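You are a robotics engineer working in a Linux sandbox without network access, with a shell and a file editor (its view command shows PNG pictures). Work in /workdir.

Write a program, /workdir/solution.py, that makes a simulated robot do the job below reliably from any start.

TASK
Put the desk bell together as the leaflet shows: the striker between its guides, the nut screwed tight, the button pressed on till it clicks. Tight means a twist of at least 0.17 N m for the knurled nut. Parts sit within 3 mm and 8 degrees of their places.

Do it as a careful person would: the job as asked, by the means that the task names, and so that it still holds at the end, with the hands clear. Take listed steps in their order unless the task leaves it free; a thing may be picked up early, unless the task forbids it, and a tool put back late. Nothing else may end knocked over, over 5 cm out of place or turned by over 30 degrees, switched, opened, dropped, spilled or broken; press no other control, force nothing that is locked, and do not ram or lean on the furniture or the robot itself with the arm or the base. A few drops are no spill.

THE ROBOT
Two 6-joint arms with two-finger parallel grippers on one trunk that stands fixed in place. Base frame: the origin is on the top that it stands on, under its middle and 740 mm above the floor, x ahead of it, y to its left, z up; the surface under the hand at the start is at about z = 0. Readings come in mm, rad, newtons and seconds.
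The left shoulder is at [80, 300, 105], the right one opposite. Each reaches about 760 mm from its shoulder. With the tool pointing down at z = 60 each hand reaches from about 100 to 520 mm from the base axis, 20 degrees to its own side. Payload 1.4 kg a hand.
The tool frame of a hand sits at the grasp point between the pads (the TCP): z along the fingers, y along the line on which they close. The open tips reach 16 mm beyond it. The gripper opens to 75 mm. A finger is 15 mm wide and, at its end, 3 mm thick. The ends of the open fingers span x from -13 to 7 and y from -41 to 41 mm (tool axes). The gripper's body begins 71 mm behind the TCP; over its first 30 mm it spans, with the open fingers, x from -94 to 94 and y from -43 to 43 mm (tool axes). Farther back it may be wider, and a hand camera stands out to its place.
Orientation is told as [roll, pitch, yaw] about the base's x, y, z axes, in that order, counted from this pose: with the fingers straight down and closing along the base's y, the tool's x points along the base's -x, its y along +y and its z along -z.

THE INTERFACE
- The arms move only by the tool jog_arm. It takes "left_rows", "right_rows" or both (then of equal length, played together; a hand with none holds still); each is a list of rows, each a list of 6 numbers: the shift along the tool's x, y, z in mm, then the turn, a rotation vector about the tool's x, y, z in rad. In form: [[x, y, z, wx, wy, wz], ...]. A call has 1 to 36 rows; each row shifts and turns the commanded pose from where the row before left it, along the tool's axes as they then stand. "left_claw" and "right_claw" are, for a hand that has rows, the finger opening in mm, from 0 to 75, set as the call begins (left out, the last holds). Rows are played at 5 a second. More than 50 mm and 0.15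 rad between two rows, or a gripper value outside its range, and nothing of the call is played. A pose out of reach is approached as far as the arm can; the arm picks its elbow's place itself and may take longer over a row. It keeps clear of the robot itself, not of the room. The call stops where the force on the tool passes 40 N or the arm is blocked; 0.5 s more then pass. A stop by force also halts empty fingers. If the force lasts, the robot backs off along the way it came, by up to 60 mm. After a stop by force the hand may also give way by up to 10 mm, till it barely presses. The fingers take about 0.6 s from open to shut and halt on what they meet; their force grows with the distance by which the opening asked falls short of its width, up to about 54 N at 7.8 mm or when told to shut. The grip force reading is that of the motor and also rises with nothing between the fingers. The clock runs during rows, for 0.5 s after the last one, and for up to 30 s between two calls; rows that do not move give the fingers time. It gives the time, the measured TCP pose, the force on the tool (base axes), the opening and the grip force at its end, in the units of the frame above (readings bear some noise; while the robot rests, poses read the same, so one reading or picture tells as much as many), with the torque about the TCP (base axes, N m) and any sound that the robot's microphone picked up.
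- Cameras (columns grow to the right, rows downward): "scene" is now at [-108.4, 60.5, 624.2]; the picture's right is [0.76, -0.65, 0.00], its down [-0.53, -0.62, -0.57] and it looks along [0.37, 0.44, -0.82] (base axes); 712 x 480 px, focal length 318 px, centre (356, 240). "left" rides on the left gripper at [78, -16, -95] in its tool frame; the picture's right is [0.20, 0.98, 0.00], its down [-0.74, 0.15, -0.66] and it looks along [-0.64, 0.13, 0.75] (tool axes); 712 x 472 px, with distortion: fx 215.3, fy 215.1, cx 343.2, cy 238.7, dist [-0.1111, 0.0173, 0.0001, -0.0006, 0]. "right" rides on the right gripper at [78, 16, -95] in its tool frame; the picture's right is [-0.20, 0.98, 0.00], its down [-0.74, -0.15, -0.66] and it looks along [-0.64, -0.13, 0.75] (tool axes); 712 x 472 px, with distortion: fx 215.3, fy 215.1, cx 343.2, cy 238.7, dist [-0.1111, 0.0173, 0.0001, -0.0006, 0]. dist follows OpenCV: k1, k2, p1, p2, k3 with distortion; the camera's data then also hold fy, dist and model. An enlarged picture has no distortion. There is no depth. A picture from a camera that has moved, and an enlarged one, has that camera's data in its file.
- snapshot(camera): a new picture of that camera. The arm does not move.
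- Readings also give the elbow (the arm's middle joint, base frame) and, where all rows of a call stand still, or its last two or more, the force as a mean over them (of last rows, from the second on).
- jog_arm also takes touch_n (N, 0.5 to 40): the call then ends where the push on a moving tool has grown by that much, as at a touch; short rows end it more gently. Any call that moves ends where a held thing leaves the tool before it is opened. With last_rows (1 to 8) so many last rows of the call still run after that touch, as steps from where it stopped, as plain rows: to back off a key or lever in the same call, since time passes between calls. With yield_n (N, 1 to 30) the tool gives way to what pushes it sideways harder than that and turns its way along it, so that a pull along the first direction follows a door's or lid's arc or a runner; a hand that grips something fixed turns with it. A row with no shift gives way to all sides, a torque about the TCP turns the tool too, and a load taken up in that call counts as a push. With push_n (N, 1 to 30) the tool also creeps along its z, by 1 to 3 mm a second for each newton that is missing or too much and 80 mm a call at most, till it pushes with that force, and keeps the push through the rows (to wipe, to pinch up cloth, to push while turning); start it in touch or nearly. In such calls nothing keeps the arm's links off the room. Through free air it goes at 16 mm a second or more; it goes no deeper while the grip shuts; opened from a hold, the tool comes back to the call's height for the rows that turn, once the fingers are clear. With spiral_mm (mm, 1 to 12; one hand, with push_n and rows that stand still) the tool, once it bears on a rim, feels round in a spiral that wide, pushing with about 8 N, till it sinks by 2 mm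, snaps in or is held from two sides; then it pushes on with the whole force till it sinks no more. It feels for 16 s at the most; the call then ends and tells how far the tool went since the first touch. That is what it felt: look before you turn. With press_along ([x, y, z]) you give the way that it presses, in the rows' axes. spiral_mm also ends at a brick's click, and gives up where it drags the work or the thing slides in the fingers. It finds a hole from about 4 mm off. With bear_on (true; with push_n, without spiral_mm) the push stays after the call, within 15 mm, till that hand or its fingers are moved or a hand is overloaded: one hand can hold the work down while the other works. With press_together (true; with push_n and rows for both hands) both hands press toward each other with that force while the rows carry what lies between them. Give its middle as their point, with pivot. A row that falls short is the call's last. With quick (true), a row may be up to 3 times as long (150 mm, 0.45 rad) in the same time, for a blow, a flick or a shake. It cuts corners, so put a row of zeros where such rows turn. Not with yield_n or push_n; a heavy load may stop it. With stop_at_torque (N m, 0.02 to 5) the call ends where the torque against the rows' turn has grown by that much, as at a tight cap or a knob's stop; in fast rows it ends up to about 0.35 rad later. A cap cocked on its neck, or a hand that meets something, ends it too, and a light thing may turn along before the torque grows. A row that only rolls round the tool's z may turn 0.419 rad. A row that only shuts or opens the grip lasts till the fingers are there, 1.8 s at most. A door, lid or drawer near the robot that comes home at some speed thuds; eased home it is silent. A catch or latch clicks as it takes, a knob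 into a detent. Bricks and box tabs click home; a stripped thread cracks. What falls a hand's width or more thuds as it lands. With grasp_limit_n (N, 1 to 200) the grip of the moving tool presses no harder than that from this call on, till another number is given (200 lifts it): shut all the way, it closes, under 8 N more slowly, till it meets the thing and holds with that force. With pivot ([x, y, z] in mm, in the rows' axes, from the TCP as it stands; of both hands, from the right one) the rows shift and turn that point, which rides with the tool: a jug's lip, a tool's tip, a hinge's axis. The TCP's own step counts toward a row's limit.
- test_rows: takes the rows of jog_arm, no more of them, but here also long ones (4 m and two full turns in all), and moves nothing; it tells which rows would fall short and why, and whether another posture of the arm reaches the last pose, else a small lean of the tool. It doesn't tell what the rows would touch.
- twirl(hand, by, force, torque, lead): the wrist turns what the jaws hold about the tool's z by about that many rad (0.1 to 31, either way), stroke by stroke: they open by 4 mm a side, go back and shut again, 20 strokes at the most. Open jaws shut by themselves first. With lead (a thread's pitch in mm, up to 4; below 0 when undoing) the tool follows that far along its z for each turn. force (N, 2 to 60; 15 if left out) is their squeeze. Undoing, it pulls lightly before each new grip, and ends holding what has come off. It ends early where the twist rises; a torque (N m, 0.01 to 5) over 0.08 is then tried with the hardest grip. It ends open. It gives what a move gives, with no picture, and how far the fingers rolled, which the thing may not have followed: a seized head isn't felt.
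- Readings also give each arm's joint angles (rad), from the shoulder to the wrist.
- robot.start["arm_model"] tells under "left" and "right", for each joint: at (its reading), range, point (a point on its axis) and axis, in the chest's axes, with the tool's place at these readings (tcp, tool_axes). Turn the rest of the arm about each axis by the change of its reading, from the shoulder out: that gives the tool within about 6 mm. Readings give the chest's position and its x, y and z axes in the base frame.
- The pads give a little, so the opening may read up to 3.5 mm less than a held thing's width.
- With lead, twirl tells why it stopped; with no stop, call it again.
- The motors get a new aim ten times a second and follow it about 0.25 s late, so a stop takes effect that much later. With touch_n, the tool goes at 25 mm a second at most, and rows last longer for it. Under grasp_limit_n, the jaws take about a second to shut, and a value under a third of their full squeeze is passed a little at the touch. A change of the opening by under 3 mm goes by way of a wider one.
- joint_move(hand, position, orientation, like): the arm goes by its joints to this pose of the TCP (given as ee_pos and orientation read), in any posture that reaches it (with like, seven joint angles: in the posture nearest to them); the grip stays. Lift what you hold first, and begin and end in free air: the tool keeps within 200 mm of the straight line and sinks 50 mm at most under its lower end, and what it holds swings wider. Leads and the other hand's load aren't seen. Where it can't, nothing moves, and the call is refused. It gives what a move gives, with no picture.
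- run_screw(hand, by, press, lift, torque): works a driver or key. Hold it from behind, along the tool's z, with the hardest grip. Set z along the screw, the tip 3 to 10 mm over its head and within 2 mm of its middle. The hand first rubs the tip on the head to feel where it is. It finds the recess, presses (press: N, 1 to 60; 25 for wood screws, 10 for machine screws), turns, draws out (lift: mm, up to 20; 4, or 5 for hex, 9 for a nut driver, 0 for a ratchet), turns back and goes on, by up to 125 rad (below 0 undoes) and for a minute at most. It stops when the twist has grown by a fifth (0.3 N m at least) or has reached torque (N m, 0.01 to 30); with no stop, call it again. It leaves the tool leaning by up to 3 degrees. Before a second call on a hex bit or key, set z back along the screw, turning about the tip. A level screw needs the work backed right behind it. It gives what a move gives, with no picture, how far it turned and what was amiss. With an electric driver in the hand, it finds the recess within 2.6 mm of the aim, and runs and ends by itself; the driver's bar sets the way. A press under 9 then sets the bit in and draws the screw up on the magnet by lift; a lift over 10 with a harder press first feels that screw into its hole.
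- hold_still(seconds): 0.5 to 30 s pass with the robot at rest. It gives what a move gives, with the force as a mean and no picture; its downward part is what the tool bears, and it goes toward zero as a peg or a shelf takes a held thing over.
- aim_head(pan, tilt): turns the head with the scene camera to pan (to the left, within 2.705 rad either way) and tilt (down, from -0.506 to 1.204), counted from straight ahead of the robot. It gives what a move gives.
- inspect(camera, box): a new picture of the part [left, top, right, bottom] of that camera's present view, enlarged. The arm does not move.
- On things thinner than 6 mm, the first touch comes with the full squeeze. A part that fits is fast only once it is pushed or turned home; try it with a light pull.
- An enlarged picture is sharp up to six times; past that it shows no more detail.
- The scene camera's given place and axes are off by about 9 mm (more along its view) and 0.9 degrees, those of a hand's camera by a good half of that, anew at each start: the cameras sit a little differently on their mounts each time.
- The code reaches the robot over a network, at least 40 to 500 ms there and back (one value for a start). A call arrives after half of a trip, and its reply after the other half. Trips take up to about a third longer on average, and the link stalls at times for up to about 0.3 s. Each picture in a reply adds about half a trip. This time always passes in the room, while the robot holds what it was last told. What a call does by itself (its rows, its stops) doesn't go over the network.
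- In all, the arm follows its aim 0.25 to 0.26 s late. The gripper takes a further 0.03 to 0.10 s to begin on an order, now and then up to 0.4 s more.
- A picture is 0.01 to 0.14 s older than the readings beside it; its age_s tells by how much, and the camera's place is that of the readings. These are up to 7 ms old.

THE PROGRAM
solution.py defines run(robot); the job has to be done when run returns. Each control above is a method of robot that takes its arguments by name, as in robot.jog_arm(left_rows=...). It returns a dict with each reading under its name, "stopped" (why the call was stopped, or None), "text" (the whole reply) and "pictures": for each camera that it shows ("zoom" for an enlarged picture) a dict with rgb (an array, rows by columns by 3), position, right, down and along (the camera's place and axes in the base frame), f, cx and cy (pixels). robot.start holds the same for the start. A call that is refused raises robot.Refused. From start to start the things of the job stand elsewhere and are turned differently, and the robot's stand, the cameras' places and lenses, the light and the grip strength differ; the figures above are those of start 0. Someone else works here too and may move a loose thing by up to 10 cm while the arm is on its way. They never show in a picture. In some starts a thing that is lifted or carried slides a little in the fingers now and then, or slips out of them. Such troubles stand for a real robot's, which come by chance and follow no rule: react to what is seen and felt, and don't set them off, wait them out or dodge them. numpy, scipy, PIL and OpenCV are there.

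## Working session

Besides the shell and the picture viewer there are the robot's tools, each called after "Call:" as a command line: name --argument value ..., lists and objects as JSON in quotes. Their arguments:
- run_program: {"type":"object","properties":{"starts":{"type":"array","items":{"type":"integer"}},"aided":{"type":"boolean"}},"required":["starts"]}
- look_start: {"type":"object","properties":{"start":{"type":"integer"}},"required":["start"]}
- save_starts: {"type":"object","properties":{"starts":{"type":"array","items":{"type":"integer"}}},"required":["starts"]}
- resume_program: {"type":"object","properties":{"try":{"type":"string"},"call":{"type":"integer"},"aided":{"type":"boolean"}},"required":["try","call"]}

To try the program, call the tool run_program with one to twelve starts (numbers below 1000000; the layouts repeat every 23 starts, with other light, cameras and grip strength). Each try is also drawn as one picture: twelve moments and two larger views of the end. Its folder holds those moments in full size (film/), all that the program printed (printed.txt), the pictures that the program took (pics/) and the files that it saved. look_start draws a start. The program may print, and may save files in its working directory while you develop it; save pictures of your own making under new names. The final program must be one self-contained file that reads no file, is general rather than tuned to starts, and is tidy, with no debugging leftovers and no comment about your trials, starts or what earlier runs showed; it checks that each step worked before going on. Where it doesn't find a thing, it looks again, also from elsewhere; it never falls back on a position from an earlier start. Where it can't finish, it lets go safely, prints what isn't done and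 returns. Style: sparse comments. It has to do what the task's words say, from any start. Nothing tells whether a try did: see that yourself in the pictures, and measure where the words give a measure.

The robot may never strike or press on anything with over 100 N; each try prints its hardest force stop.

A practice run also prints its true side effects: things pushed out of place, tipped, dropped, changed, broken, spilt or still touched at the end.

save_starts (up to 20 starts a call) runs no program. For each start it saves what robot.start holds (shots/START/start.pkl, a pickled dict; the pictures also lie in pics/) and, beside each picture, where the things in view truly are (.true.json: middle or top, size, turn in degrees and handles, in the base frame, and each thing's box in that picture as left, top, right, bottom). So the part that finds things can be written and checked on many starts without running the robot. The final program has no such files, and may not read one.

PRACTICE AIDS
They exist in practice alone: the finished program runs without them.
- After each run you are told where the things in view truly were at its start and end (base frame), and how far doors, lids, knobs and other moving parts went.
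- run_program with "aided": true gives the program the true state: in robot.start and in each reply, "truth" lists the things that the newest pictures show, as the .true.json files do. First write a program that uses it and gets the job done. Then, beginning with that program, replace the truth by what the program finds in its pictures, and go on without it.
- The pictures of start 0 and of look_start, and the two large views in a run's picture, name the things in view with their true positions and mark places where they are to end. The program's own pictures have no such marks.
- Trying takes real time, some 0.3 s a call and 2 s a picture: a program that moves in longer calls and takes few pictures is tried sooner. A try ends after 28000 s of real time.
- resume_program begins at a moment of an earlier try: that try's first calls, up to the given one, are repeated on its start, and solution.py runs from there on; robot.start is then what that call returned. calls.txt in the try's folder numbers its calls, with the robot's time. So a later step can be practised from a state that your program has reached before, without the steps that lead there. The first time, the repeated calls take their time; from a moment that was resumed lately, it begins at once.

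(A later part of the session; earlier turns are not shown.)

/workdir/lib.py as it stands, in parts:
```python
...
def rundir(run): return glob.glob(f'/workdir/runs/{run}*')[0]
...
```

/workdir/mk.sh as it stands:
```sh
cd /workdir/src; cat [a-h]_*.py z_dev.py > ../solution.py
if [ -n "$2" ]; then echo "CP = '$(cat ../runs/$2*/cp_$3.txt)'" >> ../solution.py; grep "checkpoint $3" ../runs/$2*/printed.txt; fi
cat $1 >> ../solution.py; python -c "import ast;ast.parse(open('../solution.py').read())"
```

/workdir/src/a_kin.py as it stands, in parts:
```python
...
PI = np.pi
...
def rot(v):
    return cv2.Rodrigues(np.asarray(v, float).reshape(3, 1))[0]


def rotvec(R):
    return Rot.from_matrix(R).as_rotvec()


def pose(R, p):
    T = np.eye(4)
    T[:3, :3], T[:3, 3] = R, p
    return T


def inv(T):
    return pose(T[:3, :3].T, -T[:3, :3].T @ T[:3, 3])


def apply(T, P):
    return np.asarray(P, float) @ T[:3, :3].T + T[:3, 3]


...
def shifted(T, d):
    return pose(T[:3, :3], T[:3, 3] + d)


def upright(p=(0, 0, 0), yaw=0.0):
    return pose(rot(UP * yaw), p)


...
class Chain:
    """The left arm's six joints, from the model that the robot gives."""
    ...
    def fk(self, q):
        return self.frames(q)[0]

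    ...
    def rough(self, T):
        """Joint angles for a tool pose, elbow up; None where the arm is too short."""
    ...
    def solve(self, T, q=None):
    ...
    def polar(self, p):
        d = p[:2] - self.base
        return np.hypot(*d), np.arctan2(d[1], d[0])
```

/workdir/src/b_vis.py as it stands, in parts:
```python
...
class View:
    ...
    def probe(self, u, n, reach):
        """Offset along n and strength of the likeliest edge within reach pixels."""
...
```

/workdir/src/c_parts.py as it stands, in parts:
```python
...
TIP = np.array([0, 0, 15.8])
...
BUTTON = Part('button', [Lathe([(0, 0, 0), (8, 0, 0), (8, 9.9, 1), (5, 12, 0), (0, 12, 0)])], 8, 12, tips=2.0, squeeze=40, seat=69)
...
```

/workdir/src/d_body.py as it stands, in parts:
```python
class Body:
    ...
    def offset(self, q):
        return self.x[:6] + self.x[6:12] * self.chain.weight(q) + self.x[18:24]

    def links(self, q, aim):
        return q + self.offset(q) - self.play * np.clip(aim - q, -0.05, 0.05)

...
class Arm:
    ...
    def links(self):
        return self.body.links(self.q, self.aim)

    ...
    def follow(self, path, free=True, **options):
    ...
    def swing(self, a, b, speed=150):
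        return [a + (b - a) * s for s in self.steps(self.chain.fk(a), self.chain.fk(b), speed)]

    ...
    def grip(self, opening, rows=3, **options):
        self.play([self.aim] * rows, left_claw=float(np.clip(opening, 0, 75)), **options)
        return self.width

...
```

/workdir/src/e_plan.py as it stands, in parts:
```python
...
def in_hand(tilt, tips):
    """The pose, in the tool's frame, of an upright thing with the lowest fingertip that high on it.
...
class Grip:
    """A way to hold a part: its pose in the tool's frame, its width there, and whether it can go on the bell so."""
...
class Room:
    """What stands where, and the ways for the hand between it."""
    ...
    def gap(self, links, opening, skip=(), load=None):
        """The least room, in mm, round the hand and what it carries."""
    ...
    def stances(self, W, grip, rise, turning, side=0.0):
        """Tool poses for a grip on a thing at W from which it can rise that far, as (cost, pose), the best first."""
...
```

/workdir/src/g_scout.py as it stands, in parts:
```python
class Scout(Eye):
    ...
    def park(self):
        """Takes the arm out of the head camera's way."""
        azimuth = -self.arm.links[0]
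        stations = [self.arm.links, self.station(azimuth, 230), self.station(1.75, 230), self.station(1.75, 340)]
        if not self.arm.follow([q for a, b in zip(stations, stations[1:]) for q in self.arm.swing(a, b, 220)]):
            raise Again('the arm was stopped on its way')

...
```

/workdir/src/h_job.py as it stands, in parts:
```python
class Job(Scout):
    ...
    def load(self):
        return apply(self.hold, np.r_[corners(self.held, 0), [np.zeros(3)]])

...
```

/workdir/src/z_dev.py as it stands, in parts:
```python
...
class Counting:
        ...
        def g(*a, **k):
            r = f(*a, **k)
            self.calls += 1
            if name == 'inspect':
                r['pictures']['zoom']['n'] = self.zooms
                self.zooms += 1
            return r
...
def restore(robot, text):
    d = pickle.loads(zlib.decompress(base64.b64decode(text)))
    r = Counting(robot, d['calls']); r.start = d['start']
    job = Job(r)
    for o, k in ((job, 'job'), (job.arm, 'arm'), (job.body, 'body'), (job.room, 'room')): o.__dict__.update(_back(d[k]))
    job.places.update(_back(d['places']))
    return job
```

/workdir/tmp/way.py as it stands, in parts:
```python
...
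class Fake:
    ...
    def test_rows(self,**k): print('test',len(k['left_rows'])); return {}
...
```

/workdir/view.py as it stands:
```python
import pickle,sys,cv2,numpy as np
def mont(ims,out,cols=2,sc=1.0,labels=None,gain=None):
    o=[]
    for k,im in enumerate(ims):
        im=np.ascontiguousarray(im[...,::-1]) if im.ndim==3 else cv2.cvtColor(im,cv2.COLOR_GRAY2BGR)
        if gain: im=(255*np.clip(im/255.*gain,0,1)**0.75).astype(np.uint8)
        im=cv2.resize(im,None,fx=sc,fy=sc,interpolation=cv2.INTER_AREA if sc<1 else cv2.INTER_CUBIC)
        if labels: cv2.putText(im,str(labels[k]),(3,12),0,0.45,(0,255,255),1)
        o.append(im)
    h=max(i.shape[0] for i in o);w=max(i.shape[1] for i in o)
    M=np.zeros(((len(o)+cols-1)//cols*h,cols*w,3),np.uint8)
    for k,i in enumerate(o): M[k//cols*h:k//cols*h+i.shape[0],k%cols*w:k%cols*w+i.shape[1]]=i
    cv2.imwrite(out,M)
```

Call:
resume_program --try "029_start2" --call 431 --aided true

```text
start 2: the program ran to its end; ended at 888 s after 363 calls; force stops 0; side effects: none; picture: runs/030_start2/film.png
truly, at the start (base frame, mm): bell foot middle [413.0, 333.0, 28.0], turned 160.0 degrees; bell striker middle [418.0, 502.0, 8.0], turned -34.0 degrees; bell spacer middle [273.0, 352.0, 11.0], turned 157.0 degrees; fibre washer middle [490.0, 439.0, 16.0], turned -155.0 degrees; bell gong middle [307.0, 270.0, 14.0], turned -77.0 degrees; bell plunger middle [581.0, 480.0, 36.0], turned -155.0 degrees; knurled nut middle [230.0, 397.0, 5.0], turned -108.0 degrees; bell button middle [128.0, 243.0, 6.0], turned -107.0 degrees; bell parts board middle [536.0, 460.0, 13.0], turned -155.0 degrees
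truly, at the end (base frame, mm): bell foot middle [414.0, 333.0, 28.0], turned 158.0 degrees; bell striker middle [407.0, 337.0, 20.0], turned 155.0 degrees; bell spacer middle [413.0, 333.0, 28.0], turned -130.0 degrees; bell gong middle [413.0, 333.0, 31.0], turned 0.0 degrees; bell plunger middle [413.0, 334.0, 48.0], turned -84.0 degrees; knurled nut middle [414.0, 333.0, 50.0], turned -56.0 degrees; bell button middle [128.0, 243.0, 6.0], turned -107.0 degrees; bell parts board middle [534.0, 459.0, 13.0], turned -154.0 degrees; bell leaflet middle [563.0, 134.0, 133.0], turned -130.0 degrees
n 1.1:-6nn 1.2:-11nn 1.4:-18nn 1.6:-31nn 1.8:-33nn
[128, 243] 0 True -2.0:-27nn -1.7:-17nn -1.5:-4nn -1.4:-5nn -1.2:0nn -1.0:0nn -0.9:-2nn -0.7:-2nn -0.6:-9nn -0.5:-24nn -0.3:-35nn -0.2:-23nn -0.1:-24nn 0.1:-30nn 0.2:-17nn 0.3:-4nn 0.5:9nn 0.6:3nn 0.8:-1nn 0.9:-2nn 1.0:1nn 1.2:-1nn 1.4:-5nn 1.6:-6nn 1.8:-18nn
[128, 243] 0.25 True -1.9:-1nn -1.7:-3nn -1.5:-1nn -1.3:-6nn -1.1:-12nn -0.9:-16nn -0.7:-23nn -0.5:-29nn -0.3:-27nn -0.1:-28nn 0.1:-37nn 0.3:-20nn 0.5:-2nn 0.7:-12nn 0.9:-16nn 1.1:-11nn 1.3:-5nn 1.5:-2nn 1.7:-3nn 1.9:-2nn
[120, 250] -0.65 True -0.5:-24nn -0.5:-17nn -0.5:-10nn -0.5:-35nn -0.4:-4nn -0.4:-33nn -0.4:0nn -0.4:-4nn -0.3:-9nn -0.2:-14nn -0.2:-24nn -0.1:-18nn -0.1:-6nn -0.0:-9nn 0.0:-13nn 0.1:-10nn 0.1:-2nn 0.2:7nn 0.3:9nn 0.3:-36nn 0.3:9nn 0.4:9nn 0.4:-31nn 0.4:4nn 0.4:-4nn 0.5:-36nn 0.5:-10nn 0.5:-18nn 0.5:-25nn
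[120, 250] -0.55 True -0.6:-23nn -0.6:-17nn -0.6:-36nn -0.5:-10nn -0.5:-6nn -0.5:-31nn -0.5:0nn -0.4:-1nn -0.3:-7nn -0.3:-13nn -0.2:-23nn -0.2:-22nn -0.1:-9nn -0.0:-13nn 0.0:-18nn 0.1:-13nn 0.2:-2nn 0.2:8nn 0.3:15nn 0.3:14nn 0.4:11nn 0.5:1nn 0.5:-30nn 0.5:-6nn 0.6:-11nn 0.6:-37nn 0.6:-17nn 0.6:-23nn
[120, 250] -0.42 True -0.7:-34nn -0.7:-25nn -0.7:-18nn -0.7:-12nn -0.6:-7nn -0.5:-2nn -0.5:-2nn -0.4:-7nn -0.3:-14nn -0.3:-20nn -0.2:-24nn -0.1:-12nn -0.0:-17nn 0.0:-28nn 0.1:-14nn 0.2:-1nn 0.3:9nn 0.3:16nn 0.4:14nn 0.5:4nn 0.5:-3nn 0.6:-7nn 0.7:-12nn 0.7:-19nn 0.7:-35nn 0.7:-26nn
[120, 250] -0.3 True -1.0:-32nn -0.9:-26nn -0.9:-20nn -0.8:-10nn -0.7:-8nn -0.6:-5nn -0.5:-5nn -0.5:-8nn -0.4:-17nn -0.3:-24nn -0.2:-24nn -0.1:-17nn -0.0:-18nn 0.0:-27nn 0.1:-16nn 0.2:-5nn 0.3:5nn 0.4:14nn 0.5:7nn 0.6:0nn 0.6:-5nn 0.7:-8nn 0.8:-11nn 0.9:-21nn 0.9:-26nn 1.0:-32nn
[120, 250] -0.15 True -1.4:-29nn -1.2:-21nn -1.1:-18nn -1.0:-14nn -0.9:-8nn -0.8:-7nn -0.7:-6nn -0.6:-10nn -0.5:-18nn -0.4:-30nn -0.3:-31nn -0.1:-22nn -0.0:-26nn 0.1:-32nn 0.2:-20nn 0.3:-9nn 0.4:2nn 0.5:6nn 0.6:-1nn 0.7:-6nn 0.8:-7nn 0.9:-8nn 1.0:-14nn 1.1:-18nn 1.3:-21nn 1.4:-31nn
[120, 250] 0 True -1.9:-36nn -1.7:-23nn -1.5:-15nn -1.3:-13nn -1.1:-9nn -1.0:-9nn -0.8:-11nn -0.7:-10nn -0.6:-19nn -0.4:-25nn -0.3:-38nn -0.2:-25nn -0.1:-28nn 0.1:-36nn 0.2:-24nn 0.3:-10nn 0.5:3nn 0.6:-4nn 0.7:-10nn 0.9:-11nn 1.0:-8nn 1.1:-9nn 1.3:-13nn 1.5:-14nn 1.7:-24nn 1.9:-37nn
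[120, 250] 0.25 True -1.9:-10nn -1.7:-12nn -1.5:-10nn -1.3:-11nn -1.1:-19nn -0.9:-22nn -0.7:-30nn -0.5:-37nn -0.3:-22nn -0.1:-23nn 0.1:-28nn 0.3:-22nn 0.5:-10nn 0.7:-16nn 0.9:-22nn 1.1:-19nn 1.3:-11nn 1.5:-10nn 1.7:-12nn 1.9:-9nn
```

```bash
cd /workdir && head -7 runs/030_start2/printed.txt; python - <<'E'
import pickle
st=pickle.load(open('/workdir/shots/2/start.pkl','rb'))
print(st['arm_model']['left']); print(st['arm_model']['right']['point'])
E
```

```text
[  0.52  -0.68 -15.49 -22.53 -22.34 -10.66   0.     0.58   0.5   13.5    2.4    0.  ] [128. 243.   0.]
[128, 243] -0.65 True -0.6:-17nn -0.6:-29nn -0.6:-8nn -0.5:-1nn -0.5:-36nn -0.5:4nn -0.4:8nn -0.4:3nn -0.3:0nn -0.3:-8nn -0.2:-16nn -0.1:-12nn -0.1:-2nn -0.0:-2nn 0.0:-5nn 0.1:-2nn 0.2:4nn 0.2:9nn 0.3:9nn 0.3:9nn 0.4:9nn 0.5:9nn 0.5:3nn 0.5:-36nn 0.5:-1nn 0.6:-30nn 0.6:-9nn 0.6:-18nn
[128, 243] -0.55 True -0.7:-17nn -0.7:-27nn -0.7:-7nn -0.6:-39nn -0.6:-1nn -0.6:2nn -0.5:9nn -0.4:8nn -0.4:0nn -0.3:-6nn -0.2:-18nn -0.2:-17nn -0.1:-5nn -0.0:-5nn 0.0:-9nn 0.1:-5nn 0.2:3nn 0.2:14nn 0.3:21nn 0.4:21nn 0.4:19nn 0.5:9nn 0.6:2nn 0.6:-2nn 0.6:-37nn 0.7:-7nn 0.7:-29nn 0.7:-18nn
[128, 243] -0.42 True -0.9:-29nn -0.9:-20nn -0.8:-10nn -0.7:-1nn -0.7:1nn -0.6:6nn -0.5:6nn -0.4:1nn -0.4:-6nn -0.3:-16nn -0.2:-27nn -0.1:-12nn -0.0:-13nn 0.0:-19nn 0.1:-10nn 0.2:2nn 0.3:15nn 0.4:25nn 0.4:22nn 0.5:13nn 0.6:5nn 0.7:1nn 0.7:-2nn 0.8:-11nn 0.9:-20nn 0.9:-30nn
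[128, 243] -0.3 True -1.1:-24nn -1.0:-18nn -1.0:-12nn -0.9:-3nn -0.8:1nn -0.7:3nn -0.6:5nn -0.5:0nn -0.4:-7nn -0.3:-16nn -0.2:-28nn -0.1:-14nn -0.0:-17nn 0.1:-27nn 0.1:-11nn 0.2:0Yn 0.3:12nn 0.4:23nn 0.5:16nn 0.6:8nn 0.7:3nn 0.8:1nn 0.9:-4nn 1.0:-13nn 1.1:-18nn 1.1:-26nn
[128, 243] -0.15 True -1.8:-34nn -1.5:-29nn -1.4:-17nn -1.2:-11nn -1.1:-6nn -1.0:1nn -0.8:1nn -0.7:2nn -0.6:0nn -0.5:-11nn -0.4:-21nn -0.3:-33nn -0.2:-27nn -0.0:-26nn 0.1:-34nn 0.2:-20nn 0.3:-4nn 0.4:9nn 0.5:14nn 0.6:6nn 0.7:2nn 0.8:1nn 1.0:1nn 1.1:-6nn 1.2:-11nn 1.4:-18nn 1.6:-31nn 1.8:-33nn
[128, 243] 0 True -2.0:-27nn -1.7:-17nn -1.5:-4nn -1.4:-5nn -1.2:0nn -1.0:0nn -0.9:-2nn -0.7:-2nn -0.6:-9nn -0.5:-24nn -0.3:-35nn -0.2:-23nn -0.1:-24nn 0.1:-30nn 0.2:-17nn 0.3:-4nn 0.5:9nn 0.6:3nn 0.8:-1nn 0.9:-2nn 1.0:1nn 1.2:-1nn 1.4:-5nn 1.6:-6nn 1.8:-18nn
{'at': [-1.03044, 0.03718, 0.0, 1.76208, 1.36275, 1.58022, -1.01578], 'range': [[-2.58309, 3.01942], [-1.53589, 2.05949], [0.0, 0.0], [0.03491, 3.05433], [-1.53589, 1.53589], [0.03491, 3.10669], [-2.05949, 2.05949]], 'point': [[60.0, 300.0, -40.9], [70.3, 317.1, 0.0], [70.3, 317.1, 0.0], [75.4, 325.6, 263.9], [205.1, 541.9, 266.8], [224.6, 574.4, 192.0], [203.7, 540.1, 157.5]], 'axis': [[0.0, 0.0, -1.0], [-0.8575, 0.5144, 0.0], [0.0, 0.0, 0.0], [-0.8575, 0.5144, 0.0], [-0.8575, 0.5144, 0.0], [0.5143, 0.8574, -0.0204], [0.0186, 0.0127, 0.9997]], 'slides': [False, False, False, False, False, False, False], 'tcp': [157.2, 537.8, 27.4], 'tool_axes': [[-0.9997, -0.0145, 0.0188], [-0.0147, 0.9998, -0.0124], [-0.0186, -0.0127, -0.9997]]}
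[[60.0, -300.0, -40.9], [79.8, -297.4, 0.0], [79.8, -297.4, 0.0], [-79.2, -318.2, 209.7], [123.5, -291.7, 357.5], [206.6, -280.8, 353.8], [216.4, -277.0, 301.8]]
```

```bash
cd /workdir && cat > src/t7.py <<'E'
def run(robot):
    job = Job(Counting(robot))
    arm, ch = job.arm, job.chain
    out = []
    shown = 0
    for az, roll in ((-0.7, 0), (0.2, 0), (-2.4, 0), (-0.7, 0.3), (-0.7, -0.3)):
        o = np.array([np.cos(az), np.sin(az), 0])
        print('az', az, 'roll', roll)
        for tilt in (-0.7, -0.55, -0.4, -0.25, -0.1, 0.1) if az == -0.7 else (-0.4, -0.25):
            row = []
            for yaw in np.arange(-1.6, 1.7, 0.2) if az == -0.7 else np.arange(0.2, 1.5, 0.2):
                G = in_hand(tilt, 2)
                Ts = [upright(np.r_[ch.base, 0] + r * o, az + PI + yaw) @ pose(rot([roll, 0, 0]), [0, 0, 3 * abs(roll) / 0.3]) @ inv(G) for r in np.arange(142, 40, -3)]
                poses = [ch.fk(arm.aim), ch.fk(np.r_[-az, -0.3, 1.75, 1.4, PI / 2, 0])] + Ts
                rows = [np.r_[D[:3, 3], rotvec(D[:3, :3])].tolist() for D in (inv(A) @ B for A, B in zip(poses, poses[1:]))]
                x = robot.test_rows(left_rows=rows)
                short = x.get('left hand would fall short', '')
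                if shown < 6 and abs(yaw - 0.6) < 0.01: print(x['text']); shown += 1
                n = [int(v) for v in re.findall(r'\d+', short.split('(')[0])]
                rmin = 142 - 3 * (min(n) - 3) if n else 40
                row.append('%3d' % rmin)
                out.append((az, roll, tilt, yaw, rmin, short, Ts[0]))
            print('%5.2f' % tilt, *row)
    pickle.dump(out, open('probe.pkl', 'wb'))
E
sh mk.sh t7.py
```

```text
(no output)
```

Call:
run_program --starts '[0]' --aided true

```text
start 0: the program ran to its end; ended at 43 s after 334 calls; force stops 0; side effects: none; picture: runs/031_start0/film.png
truly, at the start (base frame, mm): bell foot middle [376.0, 316.0, 28.0], turned -31.0 degrees; bell striker middle [333.0, 417.0, 8.0], turned 178.0 degrees; bell spacer middle [422.0, 439.0, 11.0], turned 176.0 degrees; fibre washer middle [515.0, 464.0, 16.0], turned -131.0 degrees; bell gong middle [199.0, 180.0, 14.0], turned 120.0 degrees; bell plunger middle [581.0, 539.0, 36.0], turned -131.0 degrees; knurled nut middle [257.0, 392.0, 5.0], turned -163.0 degrees; bell button middle [155.0, 297.0, 6.0], turned 129.0 degrees; bell leaflet middle [563.0, 111.0, 133.0], turned -135.0 degrees; bell parts board middle [548.0, 502.0, 13.0], turned -131.0 degrees
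truly, at the end (base frame, mm): bell foot middle [376.0, 316.0, 28.0], turned -31.0 degrees; bell striker middle [333.0, 417.0, 8.0], turned 178.0 degrees; bell spacer middle [422.0, 439.0, 11.0], turned 176.0 degrees; fibre washer middle [515.0, 464.0, 16.0], turned -131.0 degrees; bell gong middle [199.0, 180.0, 14.0], turned 120.0 degrees; bell plunger middle [581.0, 539.0, 36.0], turned -131.0 degrees; knurled nut middle [257.0, 392.0, 5.0], turned -163.0 degrees; bell button middle [155.0, 297.0, 6.0], turned 129.0 degrees; bell leaflet middle [563.0, 111.0, 133.0], turned -135.0 degrees; bell parts board middle [548.0, 502.0, 13.0], turned -131.0 degrees
, 34, 35 (row 29: the arm would meet the robot's body; short by 5.0 mm and 0.0 rad; no clear posture reaches the last pose from here; it does with the tool turned by [0.349, 0.332, -0.192] rad about the base axes)
-0.55 145 142 133 127 118 109 103 100  97  88  76  64  58  67  76 100 115
left hand would fall short: row 27, 28, 29, 30, 31, 32, 33, 34, 35 (row 27: the arm would meet the robot's body; short by 4.0 mm and 0.0 rad; no clear posture reaches the last pose from here)
-0.40 145 139 133 127 121 121 118 118 115 100  85  70  61  73  94 112 121
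left hand would fall short: row 25, 26, 27, 28, 29, 30, 31, 32, 33, 34, 35 (row 25: the arm would meet the robot's body; short by 3.0 mm and 0.0 rad; no clear posture reaches the last pose from here)
-0.25 145 136 130 127 124 133 136 136 130 112  94  76  70  91 106 118 124
left hand would fall short: row 24, 25, 26, 27, 28, 29, 30, 31, 32, 33, 34, 35 (row 24: the arm would meet the robot's body; short by 4.0 mm and 0.0 rad; no clear posture reaches the last pose from here)
-0.10 145 133 130 130 127 145 145 145 145 130 106  79  91 106 118 124 127
left hand would fall short: row 17, 18, 19, 20, 21, 22, 23, 24, 25, 26, 27, 28, 29, 30, 31, 32, 33, 34, 35 (row 17: the arm would meet the robot's body; short by 5.0 mm and 0.0 rad; no clear posture reaches the last pose from here)
 0.10 145 136 130 130 133 145 145 145 145 145 130 100 109 121 127 130 130
az 0.2 roll 0
-0.40 100  85  76  85  88  94 112
-0.25 115  94  79  85  91 109 118
az -2.4 roll 0
-0.40 148 148 148 148 148 148 148
-0.25 148 148 148 148 148 148 148
az -0.7 roll 0.3
-0.70 139 124 115 106 106 103 100  97  91  88  94  97  97  94  94  94 109
-0.55 136 124 115 106 106 103 100  94  94 103 106 109 103  97  94  97 118
-0.40 133 121 112 106 106 103 100 100 112 121 124 118 109 100  91 115 130
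-0.25 130 121 112 106 106 103 103 118 130 139 136 124 115 100 109 127 136
-0.10 127 118 112 106 106 103 115 136 145 145 145 133 115 106 124 136 145
 0.10 118 115 109 106 106 106 133 145 145 145 145 145 127 124 136 145 145
az -0.7 roll -0.3
-0.70 145 145 145 136 124 109  94  85  73  64  55  58  67  76  79  82  94
-0.55 145 145 145 145 136 124 103  88  79  67  58  55  64  73  79  88  97
-0.40 145 145 145 145 145 145 127 100  82  70  61  58  64  73  85  94 100
-0.25 145 145 145 145 145 145 145 124  88  76  67  64  73  82  91  97 103
-0.10 145 145 145 145 145 145 145 145 121  85  70  73  85  91 100 103 103
 0.10 145 145 145 145 145 145 145 145 145 109  82  88  97 103 106 106 106
```

```bash
cd /workdir && cut -c1-400 runs/031_start0/printed.txt
```

```text
az -0.7 roll 0
left hand would fall short: row 30, 31, 32, 33, 34, 35 (row 30: the arm would meet the robot's body; short by 3.0 mm and 0.0 rad; no clear posture reaches the last pose from here; it does with the tool turned by [0.052, 0.524, 0.0] rad about the base axes)
-0.70 145 145 133 124 115 109 100  91  82  76  70  61  55  64  76  85 103
left hand would fall short: row 29, 30, 31, 32, 33, 34, 35 (row 29: the arm would meet the robot's body; short by 5.0 mm and 0.0 rad; no clear posture reaches the last pose from here; it does with the tool turned by [0.349, 0.332, -0.192] rad about the base axes)
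-0.55 145 142 133 127 118 109 103 100  97  88  76  64  58  67  76 100 115
left hand would fall short: row 27, 28, 29, 30, 31, 32, 33, 34, 35 (row 27: the arm would meet the robot's body; short by 4.0 mm and 0.0 rad; no clear posture reaches the last pose from here)
-0.40 145 139 133 127 121 121 118 118 115 100  85  70  61  73  94 112 121
left hand would fall short: row 25, 26, 27, 28, 29, 30, 31, 32, 33, 34, 35 (row 25: the arm would meet the robot's body; short by 3.0 mm and 0.0 rad; no clear posture reaches the last pose from here)
-0.25 145 136 130 127 124 133 136 136 130 112  94  76  70  91 106 118 124
left hand would fall short: row 24, 25, 26, 27, 28, 29, 30, 31, 32, 33, 34, 35 (row 24: the arm would meet the robot's body; short by 4.0 mm and 0.0 rad; no clear posture reaches the last pose from here)
-0.10 145 133 130 130 127 145 145 145 145 130 106  79  91 106 118 124 127
left hand would fall short: row 17, 18, 19, 20, 21, 22, 23, 24, 25, 26, 27, 28, 29, 30, 31, 32, 33, 34, 35 (row 17: the arm would meet the robot's body; short by 5.0 mm and 0.0 rad; no clear posture reaches the last pose from here)
 0.10 145 136 130 130 133 145 145 145 145 145 130 100 109 121 127 130 130
az 0.2 roll 0
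-0.40 100  85  76  85  88  94 112
-0.25 115  94  79  85  91 109 118
az -2.4 roll 0
-0.40 148 148 148 148 148 148 148
-0.25 148 148 148 148 148 148 148
az -0.7 roll 0.3
-0.70 139 124 115 106 106 103 100  97  91  88  94  97  97  94  94  94 109
-0.55 136 124 115 106 106 103 100  94  94 103 106 109 103  97  94  97 118
-0.40 133 121 112 106 106 103 100 100 112 121 124 118 109 100  91 115 130
-0.25 130 121 112 106 106 103 103 118 130 139 136 124 115 100 109 127 136
-0.10 127 118 112 106 106 103 115 136 145 145 145 133 115 106 124 136 145
 0.10 118 115 109 106 106 106 133 145 145 145 145 145 127 124 136 145 145
az -0.7 roll -0.3
-0.70 145 145 145 136 124 109  94  85  73  64  55  58  67  76  79  82  94
-0.55 145 145 145 145 136 124 103  88  79  67  58  55  64  73  79  88  97
-0.40 145 145 145 145 145 145 127 100  82  70  61  58  64  73  85  94 100
-0.25 145 145 145 145 145 145 145 124  88  76  67  64  73  82  91  97 103
-0.10 145 145 145 145 145 145 145 145 121  85  70  73  85  91 100 103 103
 0.10 145 145 145 145 145 145 145 145 145 109  82  88  97 103 106 106 106
```

```bash
cd /workdir && cat > tmp/way.py <<'E'
import sys; sys.path.insert(0,'/workdir')
from lib import *
exec(open('/workdir/src/z_dev.py').read())
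class Fake:
    start=None; Refused=Exception
    def test_rows(self,**k): return {}
for run,name in (('029_start2','beforebutton'),('029_start1','beforebutton'),('029_start4','beforeplunger'),('029_start3','beforebutton'),('027','pickedbutton')):
    job=restore(Fake(),open(rundir(run)+f'/cp_{name}.txt').read())
    ch=job.chain; W=upright([128,243,0]); g=Grip(BUTTON,-0.42)
    cost,T=min(job.room.stances(W,g,28,True),key=lambda c:abs(ch.rough(c[1])[5]-0.4)+100*(job.room.gap(ch.rough(c[1]),32)<10))
    q=ch.solve(T); R=ch.fk(q-job.body.offset(q))
    print(run,job.body.x[:12]*1000,'read - true',apply(R,TIP)-apply(T,TIP),ch.polar(apply(R,g.pose[:3,3])),np.degrees(rotvec(R[:3,:3]@T[:3,:3].T)), 'aim-q',(job.arm.aim-job.arm.q)*1000)
E
python tmp/way.py; grep -n "test_rows" runs/029_start2/calls.txt | wc -l;  tail -5 runs/029_start2/calls.txt
```

```text
029_start2 [  0.52  -0.68 -15.49 -22.53 -22.34 -10.66   0.     0.58   0.5   13.5    2.4    0.  ] read - true [-10.94   5.04   2.59] (np.float64(77.02199328085696), np.float64(-0.7397900726390539)) [1.68 2.34 0.17] aim-q [  0.68 -19.75 -42.46  29.7    1.12  -2.75]
029_start1 [ -0.44  12.16 -14.48  31.37   7.71  25.56   0.    -0.34   1.79  10.2    6.06   0.  ] read - true [ 3.63 -0.84 -3.13] (np.float64(92.34562888814641), np.float64(-0.680762713705127)) [-1.24 -1.7  -1.24] aim-q [  2.16 -29.41 -18.29  14.67   0.41   3.36]
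029_start4 [  0.08 -14.14   3.98  -5.5   -2.14  21.01   0.     0.82   1.07  10.12   7.51   0.  ] read - true [-1.05  1.26  1.64] (np.float64(87.23054105588318), np.float64(-0.6948093257849455)) [-0.28  0.78 -1.11] aim-q [  3.53 -19.89 -33.42  29.31   1.7    2.25]
029_start3 [-0.78 -0.91 -6.56 52.71 17.35 52.    0.    0.58  1.53 10.71  7.22  0.  ] read - true [ 9.09 -2.81 -5.3 ] (np.float64(98.0290179085572), np.float64(-0.6622134301832913)) [-2.56 -2.71 -2.39] aim-q [  3.79 -29.6  -21.63  22.04   1.15   0.46]
027 [ -3.93  -0.5   -3.19 -20.29   5.42 -47.07   0.     0.13   0.29   8.71   6.7    0.  ] read - true [-5.82 -2.04  3.48] (np.float64(85.65437531568269), np.float64(-0.7579243235387084)) [1.13 1.78 2.35] aim-q [ -2.68  -7.95 -11.12  12.42   0.57  -3.18]
93
501 761.5 s test_rows
502 761.9 s test_rows
503 762.3 s test_rows
504 762.9 s snapshot
505 763.4 s snapshot
```

```bash
cd /workdir && python - <<'E'
s=open('src/t7.py').read()
s=s.replace("((-0.7, 0), (0.2, 0), (-2.4, 0), (-0.7, 0.3), (-0.7, -0.3))","((0.2, 0), (0.2, -0.2), (0.45, 0), (0.45, -0.2), (1.0, 0), (-0.2, 0), (-2.4, 0), (-2.4, -0.2))")
s=s.replace("(-0.7, -0.55, -0.4, -0.25, -0.1, 0.1) if az == -0.7 else (-0.4, -0.25)","(-0.7, -0.55, -0.4, -0.25)")
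s=s.replace("np.arange(-1.6, 1.7, 0.2) if az == -0.7 else np.arange(0.2, 1.5, 0.2)","np.arange(0.2, 1.15, 0.1)")
s=s.replace("if shown < 6 and abs(yaw - 0.6) < 0.01: print(x['text']); shown += 1","if az == -2.4 and shown < 2 and abs(yaw - 0.6) < 0.01: print(x['text']); shown += 1")
s=s.replace("short.split('(')[0])]","short.split('(')[0]) if int(v) > 1]")
open('src/t7.py','w').write(s)
E
sh mk.sh t7.py
```

```text
(no output)
```

Call:
run_program --starts '[0]' --aided true

```text
start 0: the program ran to its end; ended at 41 s after 320 calls; force stops 0; side effects: none; picture: runs/032_start0/film.png
truly, at the start (base frame, mm): bell foot middle [376.0, 316.0, 28.0], turned -31.0 degrees; bell striker middle [333.0, 417.0, 8.0], turned 178.0 degrees; bell spacer middle [422.0, 439.0, 11.0], turned 176.0 degrees; fibre washer middle [515.0, 464.0, 16.0], turned -131.0 degrees; bell gong middle [199.0, 180.0, 14.0], turned 120.0 degrees; bell plunger middle [581.0, 539.0, 36.0], turned -131.0 degrees; knurled nut middle [257.0, 392.0, 5.0], turned -163.0 degrees; bell button middle [155.0, 297.0, 6.0], turned 129.0 degrees; bell leaflet middle [563.0, 111.0, 133.0], turned -135.0 degrees; bell parts board middle [548.0, 502.0, 13.0], turned -131.0 degrees
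truly, at the end (base frame, mm): bell foot middle [376.0, 316.0, 28.0], turned -31.0 degrees; bell striker middle [333.0, 417.0, 8.0], turned 178.0 degrees; bell spacer middle [422.0, 439.0, 11.0], turned 176.0 degrees; fibre washer middle [515.0, 464.0, 16.0], turned -131.0 degrees; bell gong middle [199.0, 180.0, 14.0], turned 120.0 degrees; bell plunger middle [581.0, 539.0, 36.0], turned -131.0 degrees; knurled nut middle [257.0, 392.0, 5.0], turned -163.0 degrees; bell button middle [155.0, 297.0, 6.0], turned 129.0 degrees; bell leaflet middle [563.0, 111.0, 133.0], turned -135.0 degrees; bell parts board middle [548.0, 502.0, 13.0], turned -131.0 degrees
az 0.2 roll 0
-0.70  76  73  70  64  70  76  79  85  88  94
-0.55  88  82  76  67  73  76  82  85  88  94
-0.40 100  94  85  73  76  79  85  85  88  91
-0.25 115 106  94  82  79  82  85  85  91 100
az 0.2 roll -0.2
-0.70  55  58  58  58  64  64  67  70  73  79
-0.55  52  58  55  58  64  64  67  70  73  76
-0.40  61  58  55  58  64  64  67  70  76  82
-0.25  73  58  58  61  64  67  73  82  85  94
az 0.45 roll 0
-0.70  76  76  82  85  88  94  97 103 106 112
-0.55  88  82  82  85  91  94 100 103 106 112
-0.40 100  94  85  88  94  97 103 103 106 109
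-0.25 115 106  94  91  97 100 103 106 106 109
az 0.45 roll -0.2
-0.70  76  79  79  79  82  85  88  91  94  97
-0.55  73  76  76  79  82  85  88  91  94  94
-0.40  76  79  79  82  85  85  88  88  91  94
-0.25  73  79  79  82  85  85  85  88  91  94
az 1.0 roll 0
-0.70 103 106 112 115 121 124 127 133 136 139
-0.55 103 109 115 118 121 127 130 133 136 145
-0.40 106 112 115 118 124 127 133 136 142 145
-0.25 115 112 118 121 127 130 136 139 145 145
az -0.2 roll 0
-0.70  76  73  70  64  61  55  58  64  67  73
-0.55  88  82  76  67  64  58  61  67  70  76
-0.40 100  91  85  73  70  64  61  67  73  85
-0.25 115 106  94  82  76  67  73  79  91 100
az -2.4 roll 0
left hand would fall short: row 1, 2, 3, 4, 5, 6, 7, 8, 9, 10, 11, 12, 13, 14, 15, 16, 17, 18, 19, 20, 21, 22, 23, 24, 25, 26, 27, 28, 29, 30, 31, 32, 33, 34, 35 (row 1: joint 4 at its end (1 is at the shoulder); short by 262.0 mm and 1.222 rad; no clear posture reaches the last pose from here)
-0.70  94 100 103 106 145 145 145 145 145 145
left hand would fall short: row 1, 13, 14, 15, 16, 17, 18, 19, 20, 21, 22, 23, 24, 25, 26, 27, 28, 29, 30, 31, 32, 33, 34, 35 (row 1: joint 4 at its end (1 is at the shoulder); short by 262.0 mm and 1.222 rad; no clear posture reaches the last pose from here)
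-0.55  94 100 106 109 112 145 145 145 145 145
-0.40 100 103 106 109 115 118 124 127 142 145
-0.25 112 106 109 112 118 121 127 127 130 133
az -2.4 roll -0.2
-0.70 100 103 103 106 109 145 145 145 145 145
-0.55  97 103 103 106 109 109 112 145 145 145
-0.40 100 103 103 106 109 109 112 115 115 118
-0.25  97 103 103 106 109 112 112 115 115 118
```

```bash
cd /workdir && cut -c1-400 runs/032_start0/printed.txt | head -12
```

```text
az 0.2 roll 0
-0.70  76  73  70  64  70  76  79  85  88  94
-0.55  88  82  76  67  73  76  82  85  88  94
-0.40 100  94  85  73  76  79  85  85  88  91
-0.25 115 106  94  82  79  82  85  85  91 100
az 0.2 roll -0.2
-0.70  55  58  58  58  64  64  67  70  73  79
-0.55  52  58  55  58  64  64  67  70  73  76
-0.40  61  58  55  58  64  64  67  70  76  82
-0.25  73  58  58  61  64  67  73  82  85  94
az 0.45 roll 0
-0.70  76  76  82  85  88  94  97 103 106 112
```

```bash
cd /workdir && cat > src/t7.py <<'E'
def run(robot):
    job = Job(Counting(robot))
    arm, ch = job.arm, job.chain
    out = []
    arm.grip(28)
    job.park()
    for az in (0.96, 0.42, -0.7, -1.8, -2.45):
        arm.follow(arm.swing(arm.links, np.r_[arm.links[0], -0.5, 1.5, 1.4, PI / 2, 0]))
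        arm.follow(arm.swing(arm.links, np.r_[-max(az, -1.2), -0.5, 1.5, 1.4, PI / 2, 0]))
        o = np.array([np.cos(az), np.sin(az), 0])
        print('az', az, arm.width)
        for tilt, roll in ((-0.55, 0), (-0.3, 0), (0, 0), (0.3, 0), (-0.3, 0.2), (-0.3, -0.2)):
            row = []
            for yaw in np.arange(-1.8, 1.9, 0.2):
                G = in_hand(tilt, 2)
                Ts = [upright(np.r_[ch.base, 0] + r * o, az + PI + yaw) @ pose(rot([roll, 0, 0]), [0, 0, 3 * abs(roll) / 0.3]) @ inv(G) for r in np.arange(142, 48, -3)]
                poses = [ch.fk(arm.aim)] + [ch.fk(np.r_[-a, -0.3, 1.75, 1.4, PI / 2, 0]) for a in (max(az, -1.6), max(az, -2), az)] + Ts
                rows = [np.r_[D[:3, 3], rotvec(D[:3, :3])].tolist() for D in (inv(A) @ B for A, B in zip(poses, poses[1:]))]
                x = robot.test_rows(left_rows=rows)
                short = x.get('left hand would fall short', '')
                n = [int(v) for v in re.findall(r'\d+', short.split('(')[0]) if int(v) > 3]
                rmin = 142 - 3 * (min(n) - 5) if n else 46
                row.append('%3d' % rmin)
                out.append((az, roll, tilt, yaw, rmin, short, Ts[0]))
            print('%5.2f %5.2f' % (tilt, roll), *row)
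    pickle.dump(out, open('probe.pkl', 'wb'))
E
sh mk.sh t7.py
```

```text
(no output)
```

Call:
run_program --starts '[0]' --aided true

```text
start 0: the program ran to its end; ended at 100 s after 582 calls; force stops 0; side effects: none; picture: runs/033_start0/film.png
truly, at the start (base frame, mm): bell foot middle [376.0, 316.0, 28.0], turned -31.0 degrees; bell striker middle [333.0, 417.0, 8.0], turned 178.0 degrees; bell spacer middle [422.0, 439.0, 11.0], turned 176.0 degrees; fibre washer middle [515.0, 464.0, 16.0], turned -131.0 degrees; bell gong middle [199.0, 180.0, 14.0], turned 120.0 degrees; bell plunger middle [581.0, 539.0, 36.0], turned -131.0 degrees; knurled nut middle [257.0, 392.0, 5.0], turned -163.0 degrees; bell button middle [155.0, 297.0, 6.0], turned 129.0 degrees; bell leaflet middle [563.0, 111.0, 133.0], turned -135.0 degrees; bell parts board middle [548.0, 502.0, 13.0], turned -131.0 degrees
truly, at the end (base frame, mm): bell foot middle [376.0, 316.0, 28.0], turned -31.0 degrees; bell striker middle [333.0, 417.0, 8.0], turned 178.0 degrees; bell spacer middle [422.0, 439.0, 11.0], turned 176.0 degrees; fibre washer middle [515.0, 464.0, 16.0], turned -131.0 degrees; bell gong middle [199.0, 180.0, 14.0], turned 120.0 degrees; bell plunger middle [581.0, 539.0, 36.0], turned -131.0 degrees; knurled nut middle [257.0, 392.0, 5.0], turned -163.0 degrees; bell button middle [155.0, 297.0, 6.0], turned 129.0 degrees
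15 109 100  97 124 145 145 145 145 145 121 118 121 118 118 121 130 142
 0.30  0.00 124 127 127 121 112 115 145 145 145 145 145 145 127 124 118 118 121 124 130
-0.30  0.20  94  88  82  76  70  82 100 112 121 130 130 124 115 124 133 136 139 145 145
-0.30 -0.20 124 112 103 121 139 145 145 139 127 103  94  94 100 103 103 106 112 121 133
az 0.42 27.5
-0.55  0.00  94  85  88  97 103 109 106 103 100  97  88  79  67  73  79  88 100 112 127
-0.30  0.00 100  97  91  85 103 121 130 130 133 127 109  91  73  73  76  85  97 109 127
 0.00  0.00 109 103 103 100  97 124 145 145 145 145 145 121  88  94 100 106 109 112 112
 0.30  0.00 109 106 109 112 112 115 145 145 145 145 145 145 109 115 118 118 115 109 109
-0.30  0.20  85  82  79  76  70  82 100 112 121 130 130 124 109  94  97 100 109 124 139
-0.30 -0.20 118 112 103 121 139 145 145 142 127 103  70  52  58  64  70  76  82  97 115
az -0.7 27.5
-0.55  0.00 142 130 118 109 103 106 106 103 100  97  88  76  64  58  55  64  79  91 103
-0.30  0.00 142 127 115 106 103 121 130 130 133 127 109  91  73  67  73  85  97 106 112
 0.00  0.00 133 124 112 103 100 124 145 145 145 145 145 121  88  94 100 106 109 109 112
 0.30  0.00 112 109 106 112 115 112 145 145 145 145 145 145 109 115 118 118 115 109 109
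-0.30  0.20 130 112 103  94  88  82 100 112 121 130 130 121 106  94  85  94 109 121 127
-0.30 -0.20 145 142 130 121 139 145 145 139 127 103  76  67  61  64  70  73  79  85  91
az -1.8 27.5
-0.55  0.00 142 130 145 145 145 145 145 145 145 145 145 145 145 124 127 133 142 145 145
-0.30  0.00 142 139 133 124 145 145 145 145 145 145 145 145 124 127 133 139 142 145 145
 0.00  0.00 145 142 142 136 133 127 145 145 145 145 145 130 136 139 145 142 142 142 145
 0.30  0.00 139 145 145 145 145 145 145 145 145 145 145 145 145 145 145 145 139 142 145
-0.30  0.20 127 145 145 145 145 145 145 145 145 145 130 121 127 133 145 145 145 145 145
-0.30 -0.20 145 145 139 130 139 145 145 145 145 145 145 145 145 121 124 127 127 130 139
az -2.45 27.5
-0.55  0.00 145 145 145 136 103 109 106 103 100  97  88  82  91  97 145 145 145 145 142
-0.30  0.00 145 145 124 100 103 121 130 130 133 127 109  91  94 100 100 106 112 127 142
 0.00  0.00 109 103 103 100  97 124 145 145 145 145 145 121 100 100 100 106 112 121 133
 0.30  0.00 109 109 109 112 112 115 145 145 145 145 145 145 109 115 118 118 115 109 112
-0.30  0.20 139 115  85  76  70  82 100 112 121 130 130 121 106 112 118 121 130 139 145
-0.30 -0.20 145 145 145 145 139 145 145 139 127 103  73  73  79  82  88  91 103 112 130
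```

```bash
cd /workdir && cut -c1-400 runs/033_start0/printed.txt | head -12
```

```text
az 0.96 27.5
-0.55  0.00  97  85  88  97 103 106 106 103 100  97  94 100 103 109 115 121 127 136 145
-0.30  0.00 106  97  91  85 103 121 130 130 130 127 109 103 109 115 118 121 124 130 145
 0.00  0.00 121 115 109 100  97 124 145 145 145 145 145 121 118 121 118 118 121 130 142
 0.30  0.00 124 127 127 121 112 115 145 145 145 145 145 145 127 124 118 118 121 124 130
-0.30  0.20  94  88  82  76  70  82 100 112 121 130 130 124 115 124 133 136 139 145 145
-0.30 -0.20 124 112 103 121 139 145 145 139 127 103  94  94 100 103 103 106 112 121 133
az 0.42 27.5
-0.55  0.00  94  85  88  97 103 109 106 103 100  97  88  79  67  73  79  88 100 112 127
-0.30  0.00 100  97  91  85 103 121 130 130 133 127 109  91  73  73  76  85  97 109 127
 0.00  0.00 109 103 103 100  97 124 145 145 145 145 145 121  88  94 100 106 109 112 112
 0.30  0.00 109 106 109 112 112 115 145 145 145 145 145 145 109 115 118 118 115 109 109
```

```bash
cd /workdir && cat > tmp/fitself.py <<'E'
import sys; sys.path.insert(0,'/workdir')
from lib import *
st=pickle.load(open('shots/0/start.pkl','rb'))
ch=Chain(st); out=pickle.load(open('runs/033_start0/probe.pkl','rb'))
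class A: chain=ch
room=Room(A)
rows={}
for az,roll,tilt,yaw,rmin,short,T0 in out:
    o=np.array([np.cos(az),np.sin(az),0]); T=shifted(T0,(rmin-1.5-142)*o); q=ch.rough(T)
    why='b' if 'body' in short else 'j'
    rows.setdefault((az,tilt,roll),[]).append('  .' if rmin>=145 or q is None else '%3d'%room.gap(q,28) if why=='b' else '  j')
for k,v in rows.items(): print('%5.2f %5.2f %5.2f'%k,*v)
E
python tmp/fitself.py
```

```text
 0.96 -0.55  0.00   6   3   6  10   7   0  -6  -4   4  -2  -5   6  17  21  21  21  21  21   .
 0.96 -0.30  0.00  14   8   6   0   7   9   3   0   9   6  -8   0  18  36  44  39  36  38   .
 0.96  0.00  0.00  23  23  15   6   0   9   .   .   .   .   .   0  17  34  26  23  26  37  43
 0.96  0.30  0.00  26  31  32  18   2   2   .   .   .   .   .   .  18  11   7  15  26  28  31
 0.96 -0.30  0.20  20  14  11  10   0   3   3  -4  -2  11   6   0   2  18  37  42  33   .   .
 0.96 -0.30 -0.20   9   0   0   8  10   .   .   8   4 -10   1  16  34  42  40  38  40  42  42
 0.42 -0.55  0.00   3   3   6  10   7   1  -6  -4   4  -2 -10  -8  -1   9  15  21  21  21  21
 0.42 -0.30  0.00   8   8   6   0   7   9   3   0  11   6  -8  -5  -3   4  10   8  12  19  32
 0.42  0.00  0.00  12  12  10   6   0   9   .   .   .   .   .   0   0  10   9  12  15  20  15
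 0.42  0.30  0.00  13  11  15  10   2   2   .   .   .   .   .   .   1   2   7  15  21  13  13
 0.42 -0.30  0.20  11   9   8  10   0   3   3  -4  -2  11   6   0  -1  -3  11  13   6  11  23
 0.42 -0.30 -0.20   4   0   0   8  10   .   .  10   4 -10  -5  -4   0   4   9  10  11  23  37
-0.70 -0.55  0.00  21  21  21  19   7   0  -6  -4   4  -2 -10 -10  -3  -4  -8   1  10  10  11
-0.70 -0.30  0.00  45  35  28  17   7   9   3   0  11   6  -8  -5  -3   0   8   8  12  16  19
-0.70  0.00  0.00  35  31  18   9   3   9   .   .   .   .   .   0   0  10   9  12  15  18  15
-0.70  0.30  0.00  16  13  12  10   5   0   .   .   .   .   .   .   1   2   7  15  21  13  13
-0.70 -0.30  0.20  42  37  31  25  15   3   3  -4  -2  11   6  -3  -4  -3   1   9   6   8  12
-0.70 -0.30 -0.20   .  27  23   8  10   .   .   8   4 -10  -4   3   3   4   9   7   8  11  17
-1.80 -0.55  0.00  21  21   .   .   .   .   .   .   .   .   .   .   .  21  21  21  21   .   .
-1.80 -0.30  0.00  45  47  44  34   .   .   .   .   .   .   .   .  19  34  50  50  50   .   .
-1.80  0.00  0.00   .  48  46  40  30  11   .   .   .   .   .   6  24  34   .  46  46  48   .
-1.80  0.30  0.00  40   .   .   .   .   .   .   .   .   .   .   .   .   .   .   .  43  46   .
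-1.80 -0.30  0.20  42   .   .   .   .   .   .   .   .   .   4  -3  10  25   .   .   .   .   .
-1.80 -0.30 -0.20   .   .  31  16  10   .   .   .   .   .   .   .   .  26  42  42  42  42  42
-2.45 -0.55  0.00   .   .   .   j   7   1  -6  -4   4  -2 -10  -6   9  21   .   .   .   .  21
-2.45 -0.30  0.00   .   .   j   j   7   9   3   0  11   6  -8  -5   8  25  29  26  25  35  45
-2.45  0.00  0.00  12  12  10   6   0   9   .   .   .   .   .   0   8  15   9  12  18  29  35
-2.45  0.30  0.00  13  13  15  10   2   2   .   .   .   .   .   .   1   2   7  15  21  13  15
-2.45 -0.30  0.20   j   j   j  10   0   3   3  -4  -2  11   6  -3  -4   9  26  29  24  25   .
-2.45 -0.30 -0.20   .   .   .   .  10   .   .   8   4 -10  -4   7  20  22  26  24  31  37  42
```

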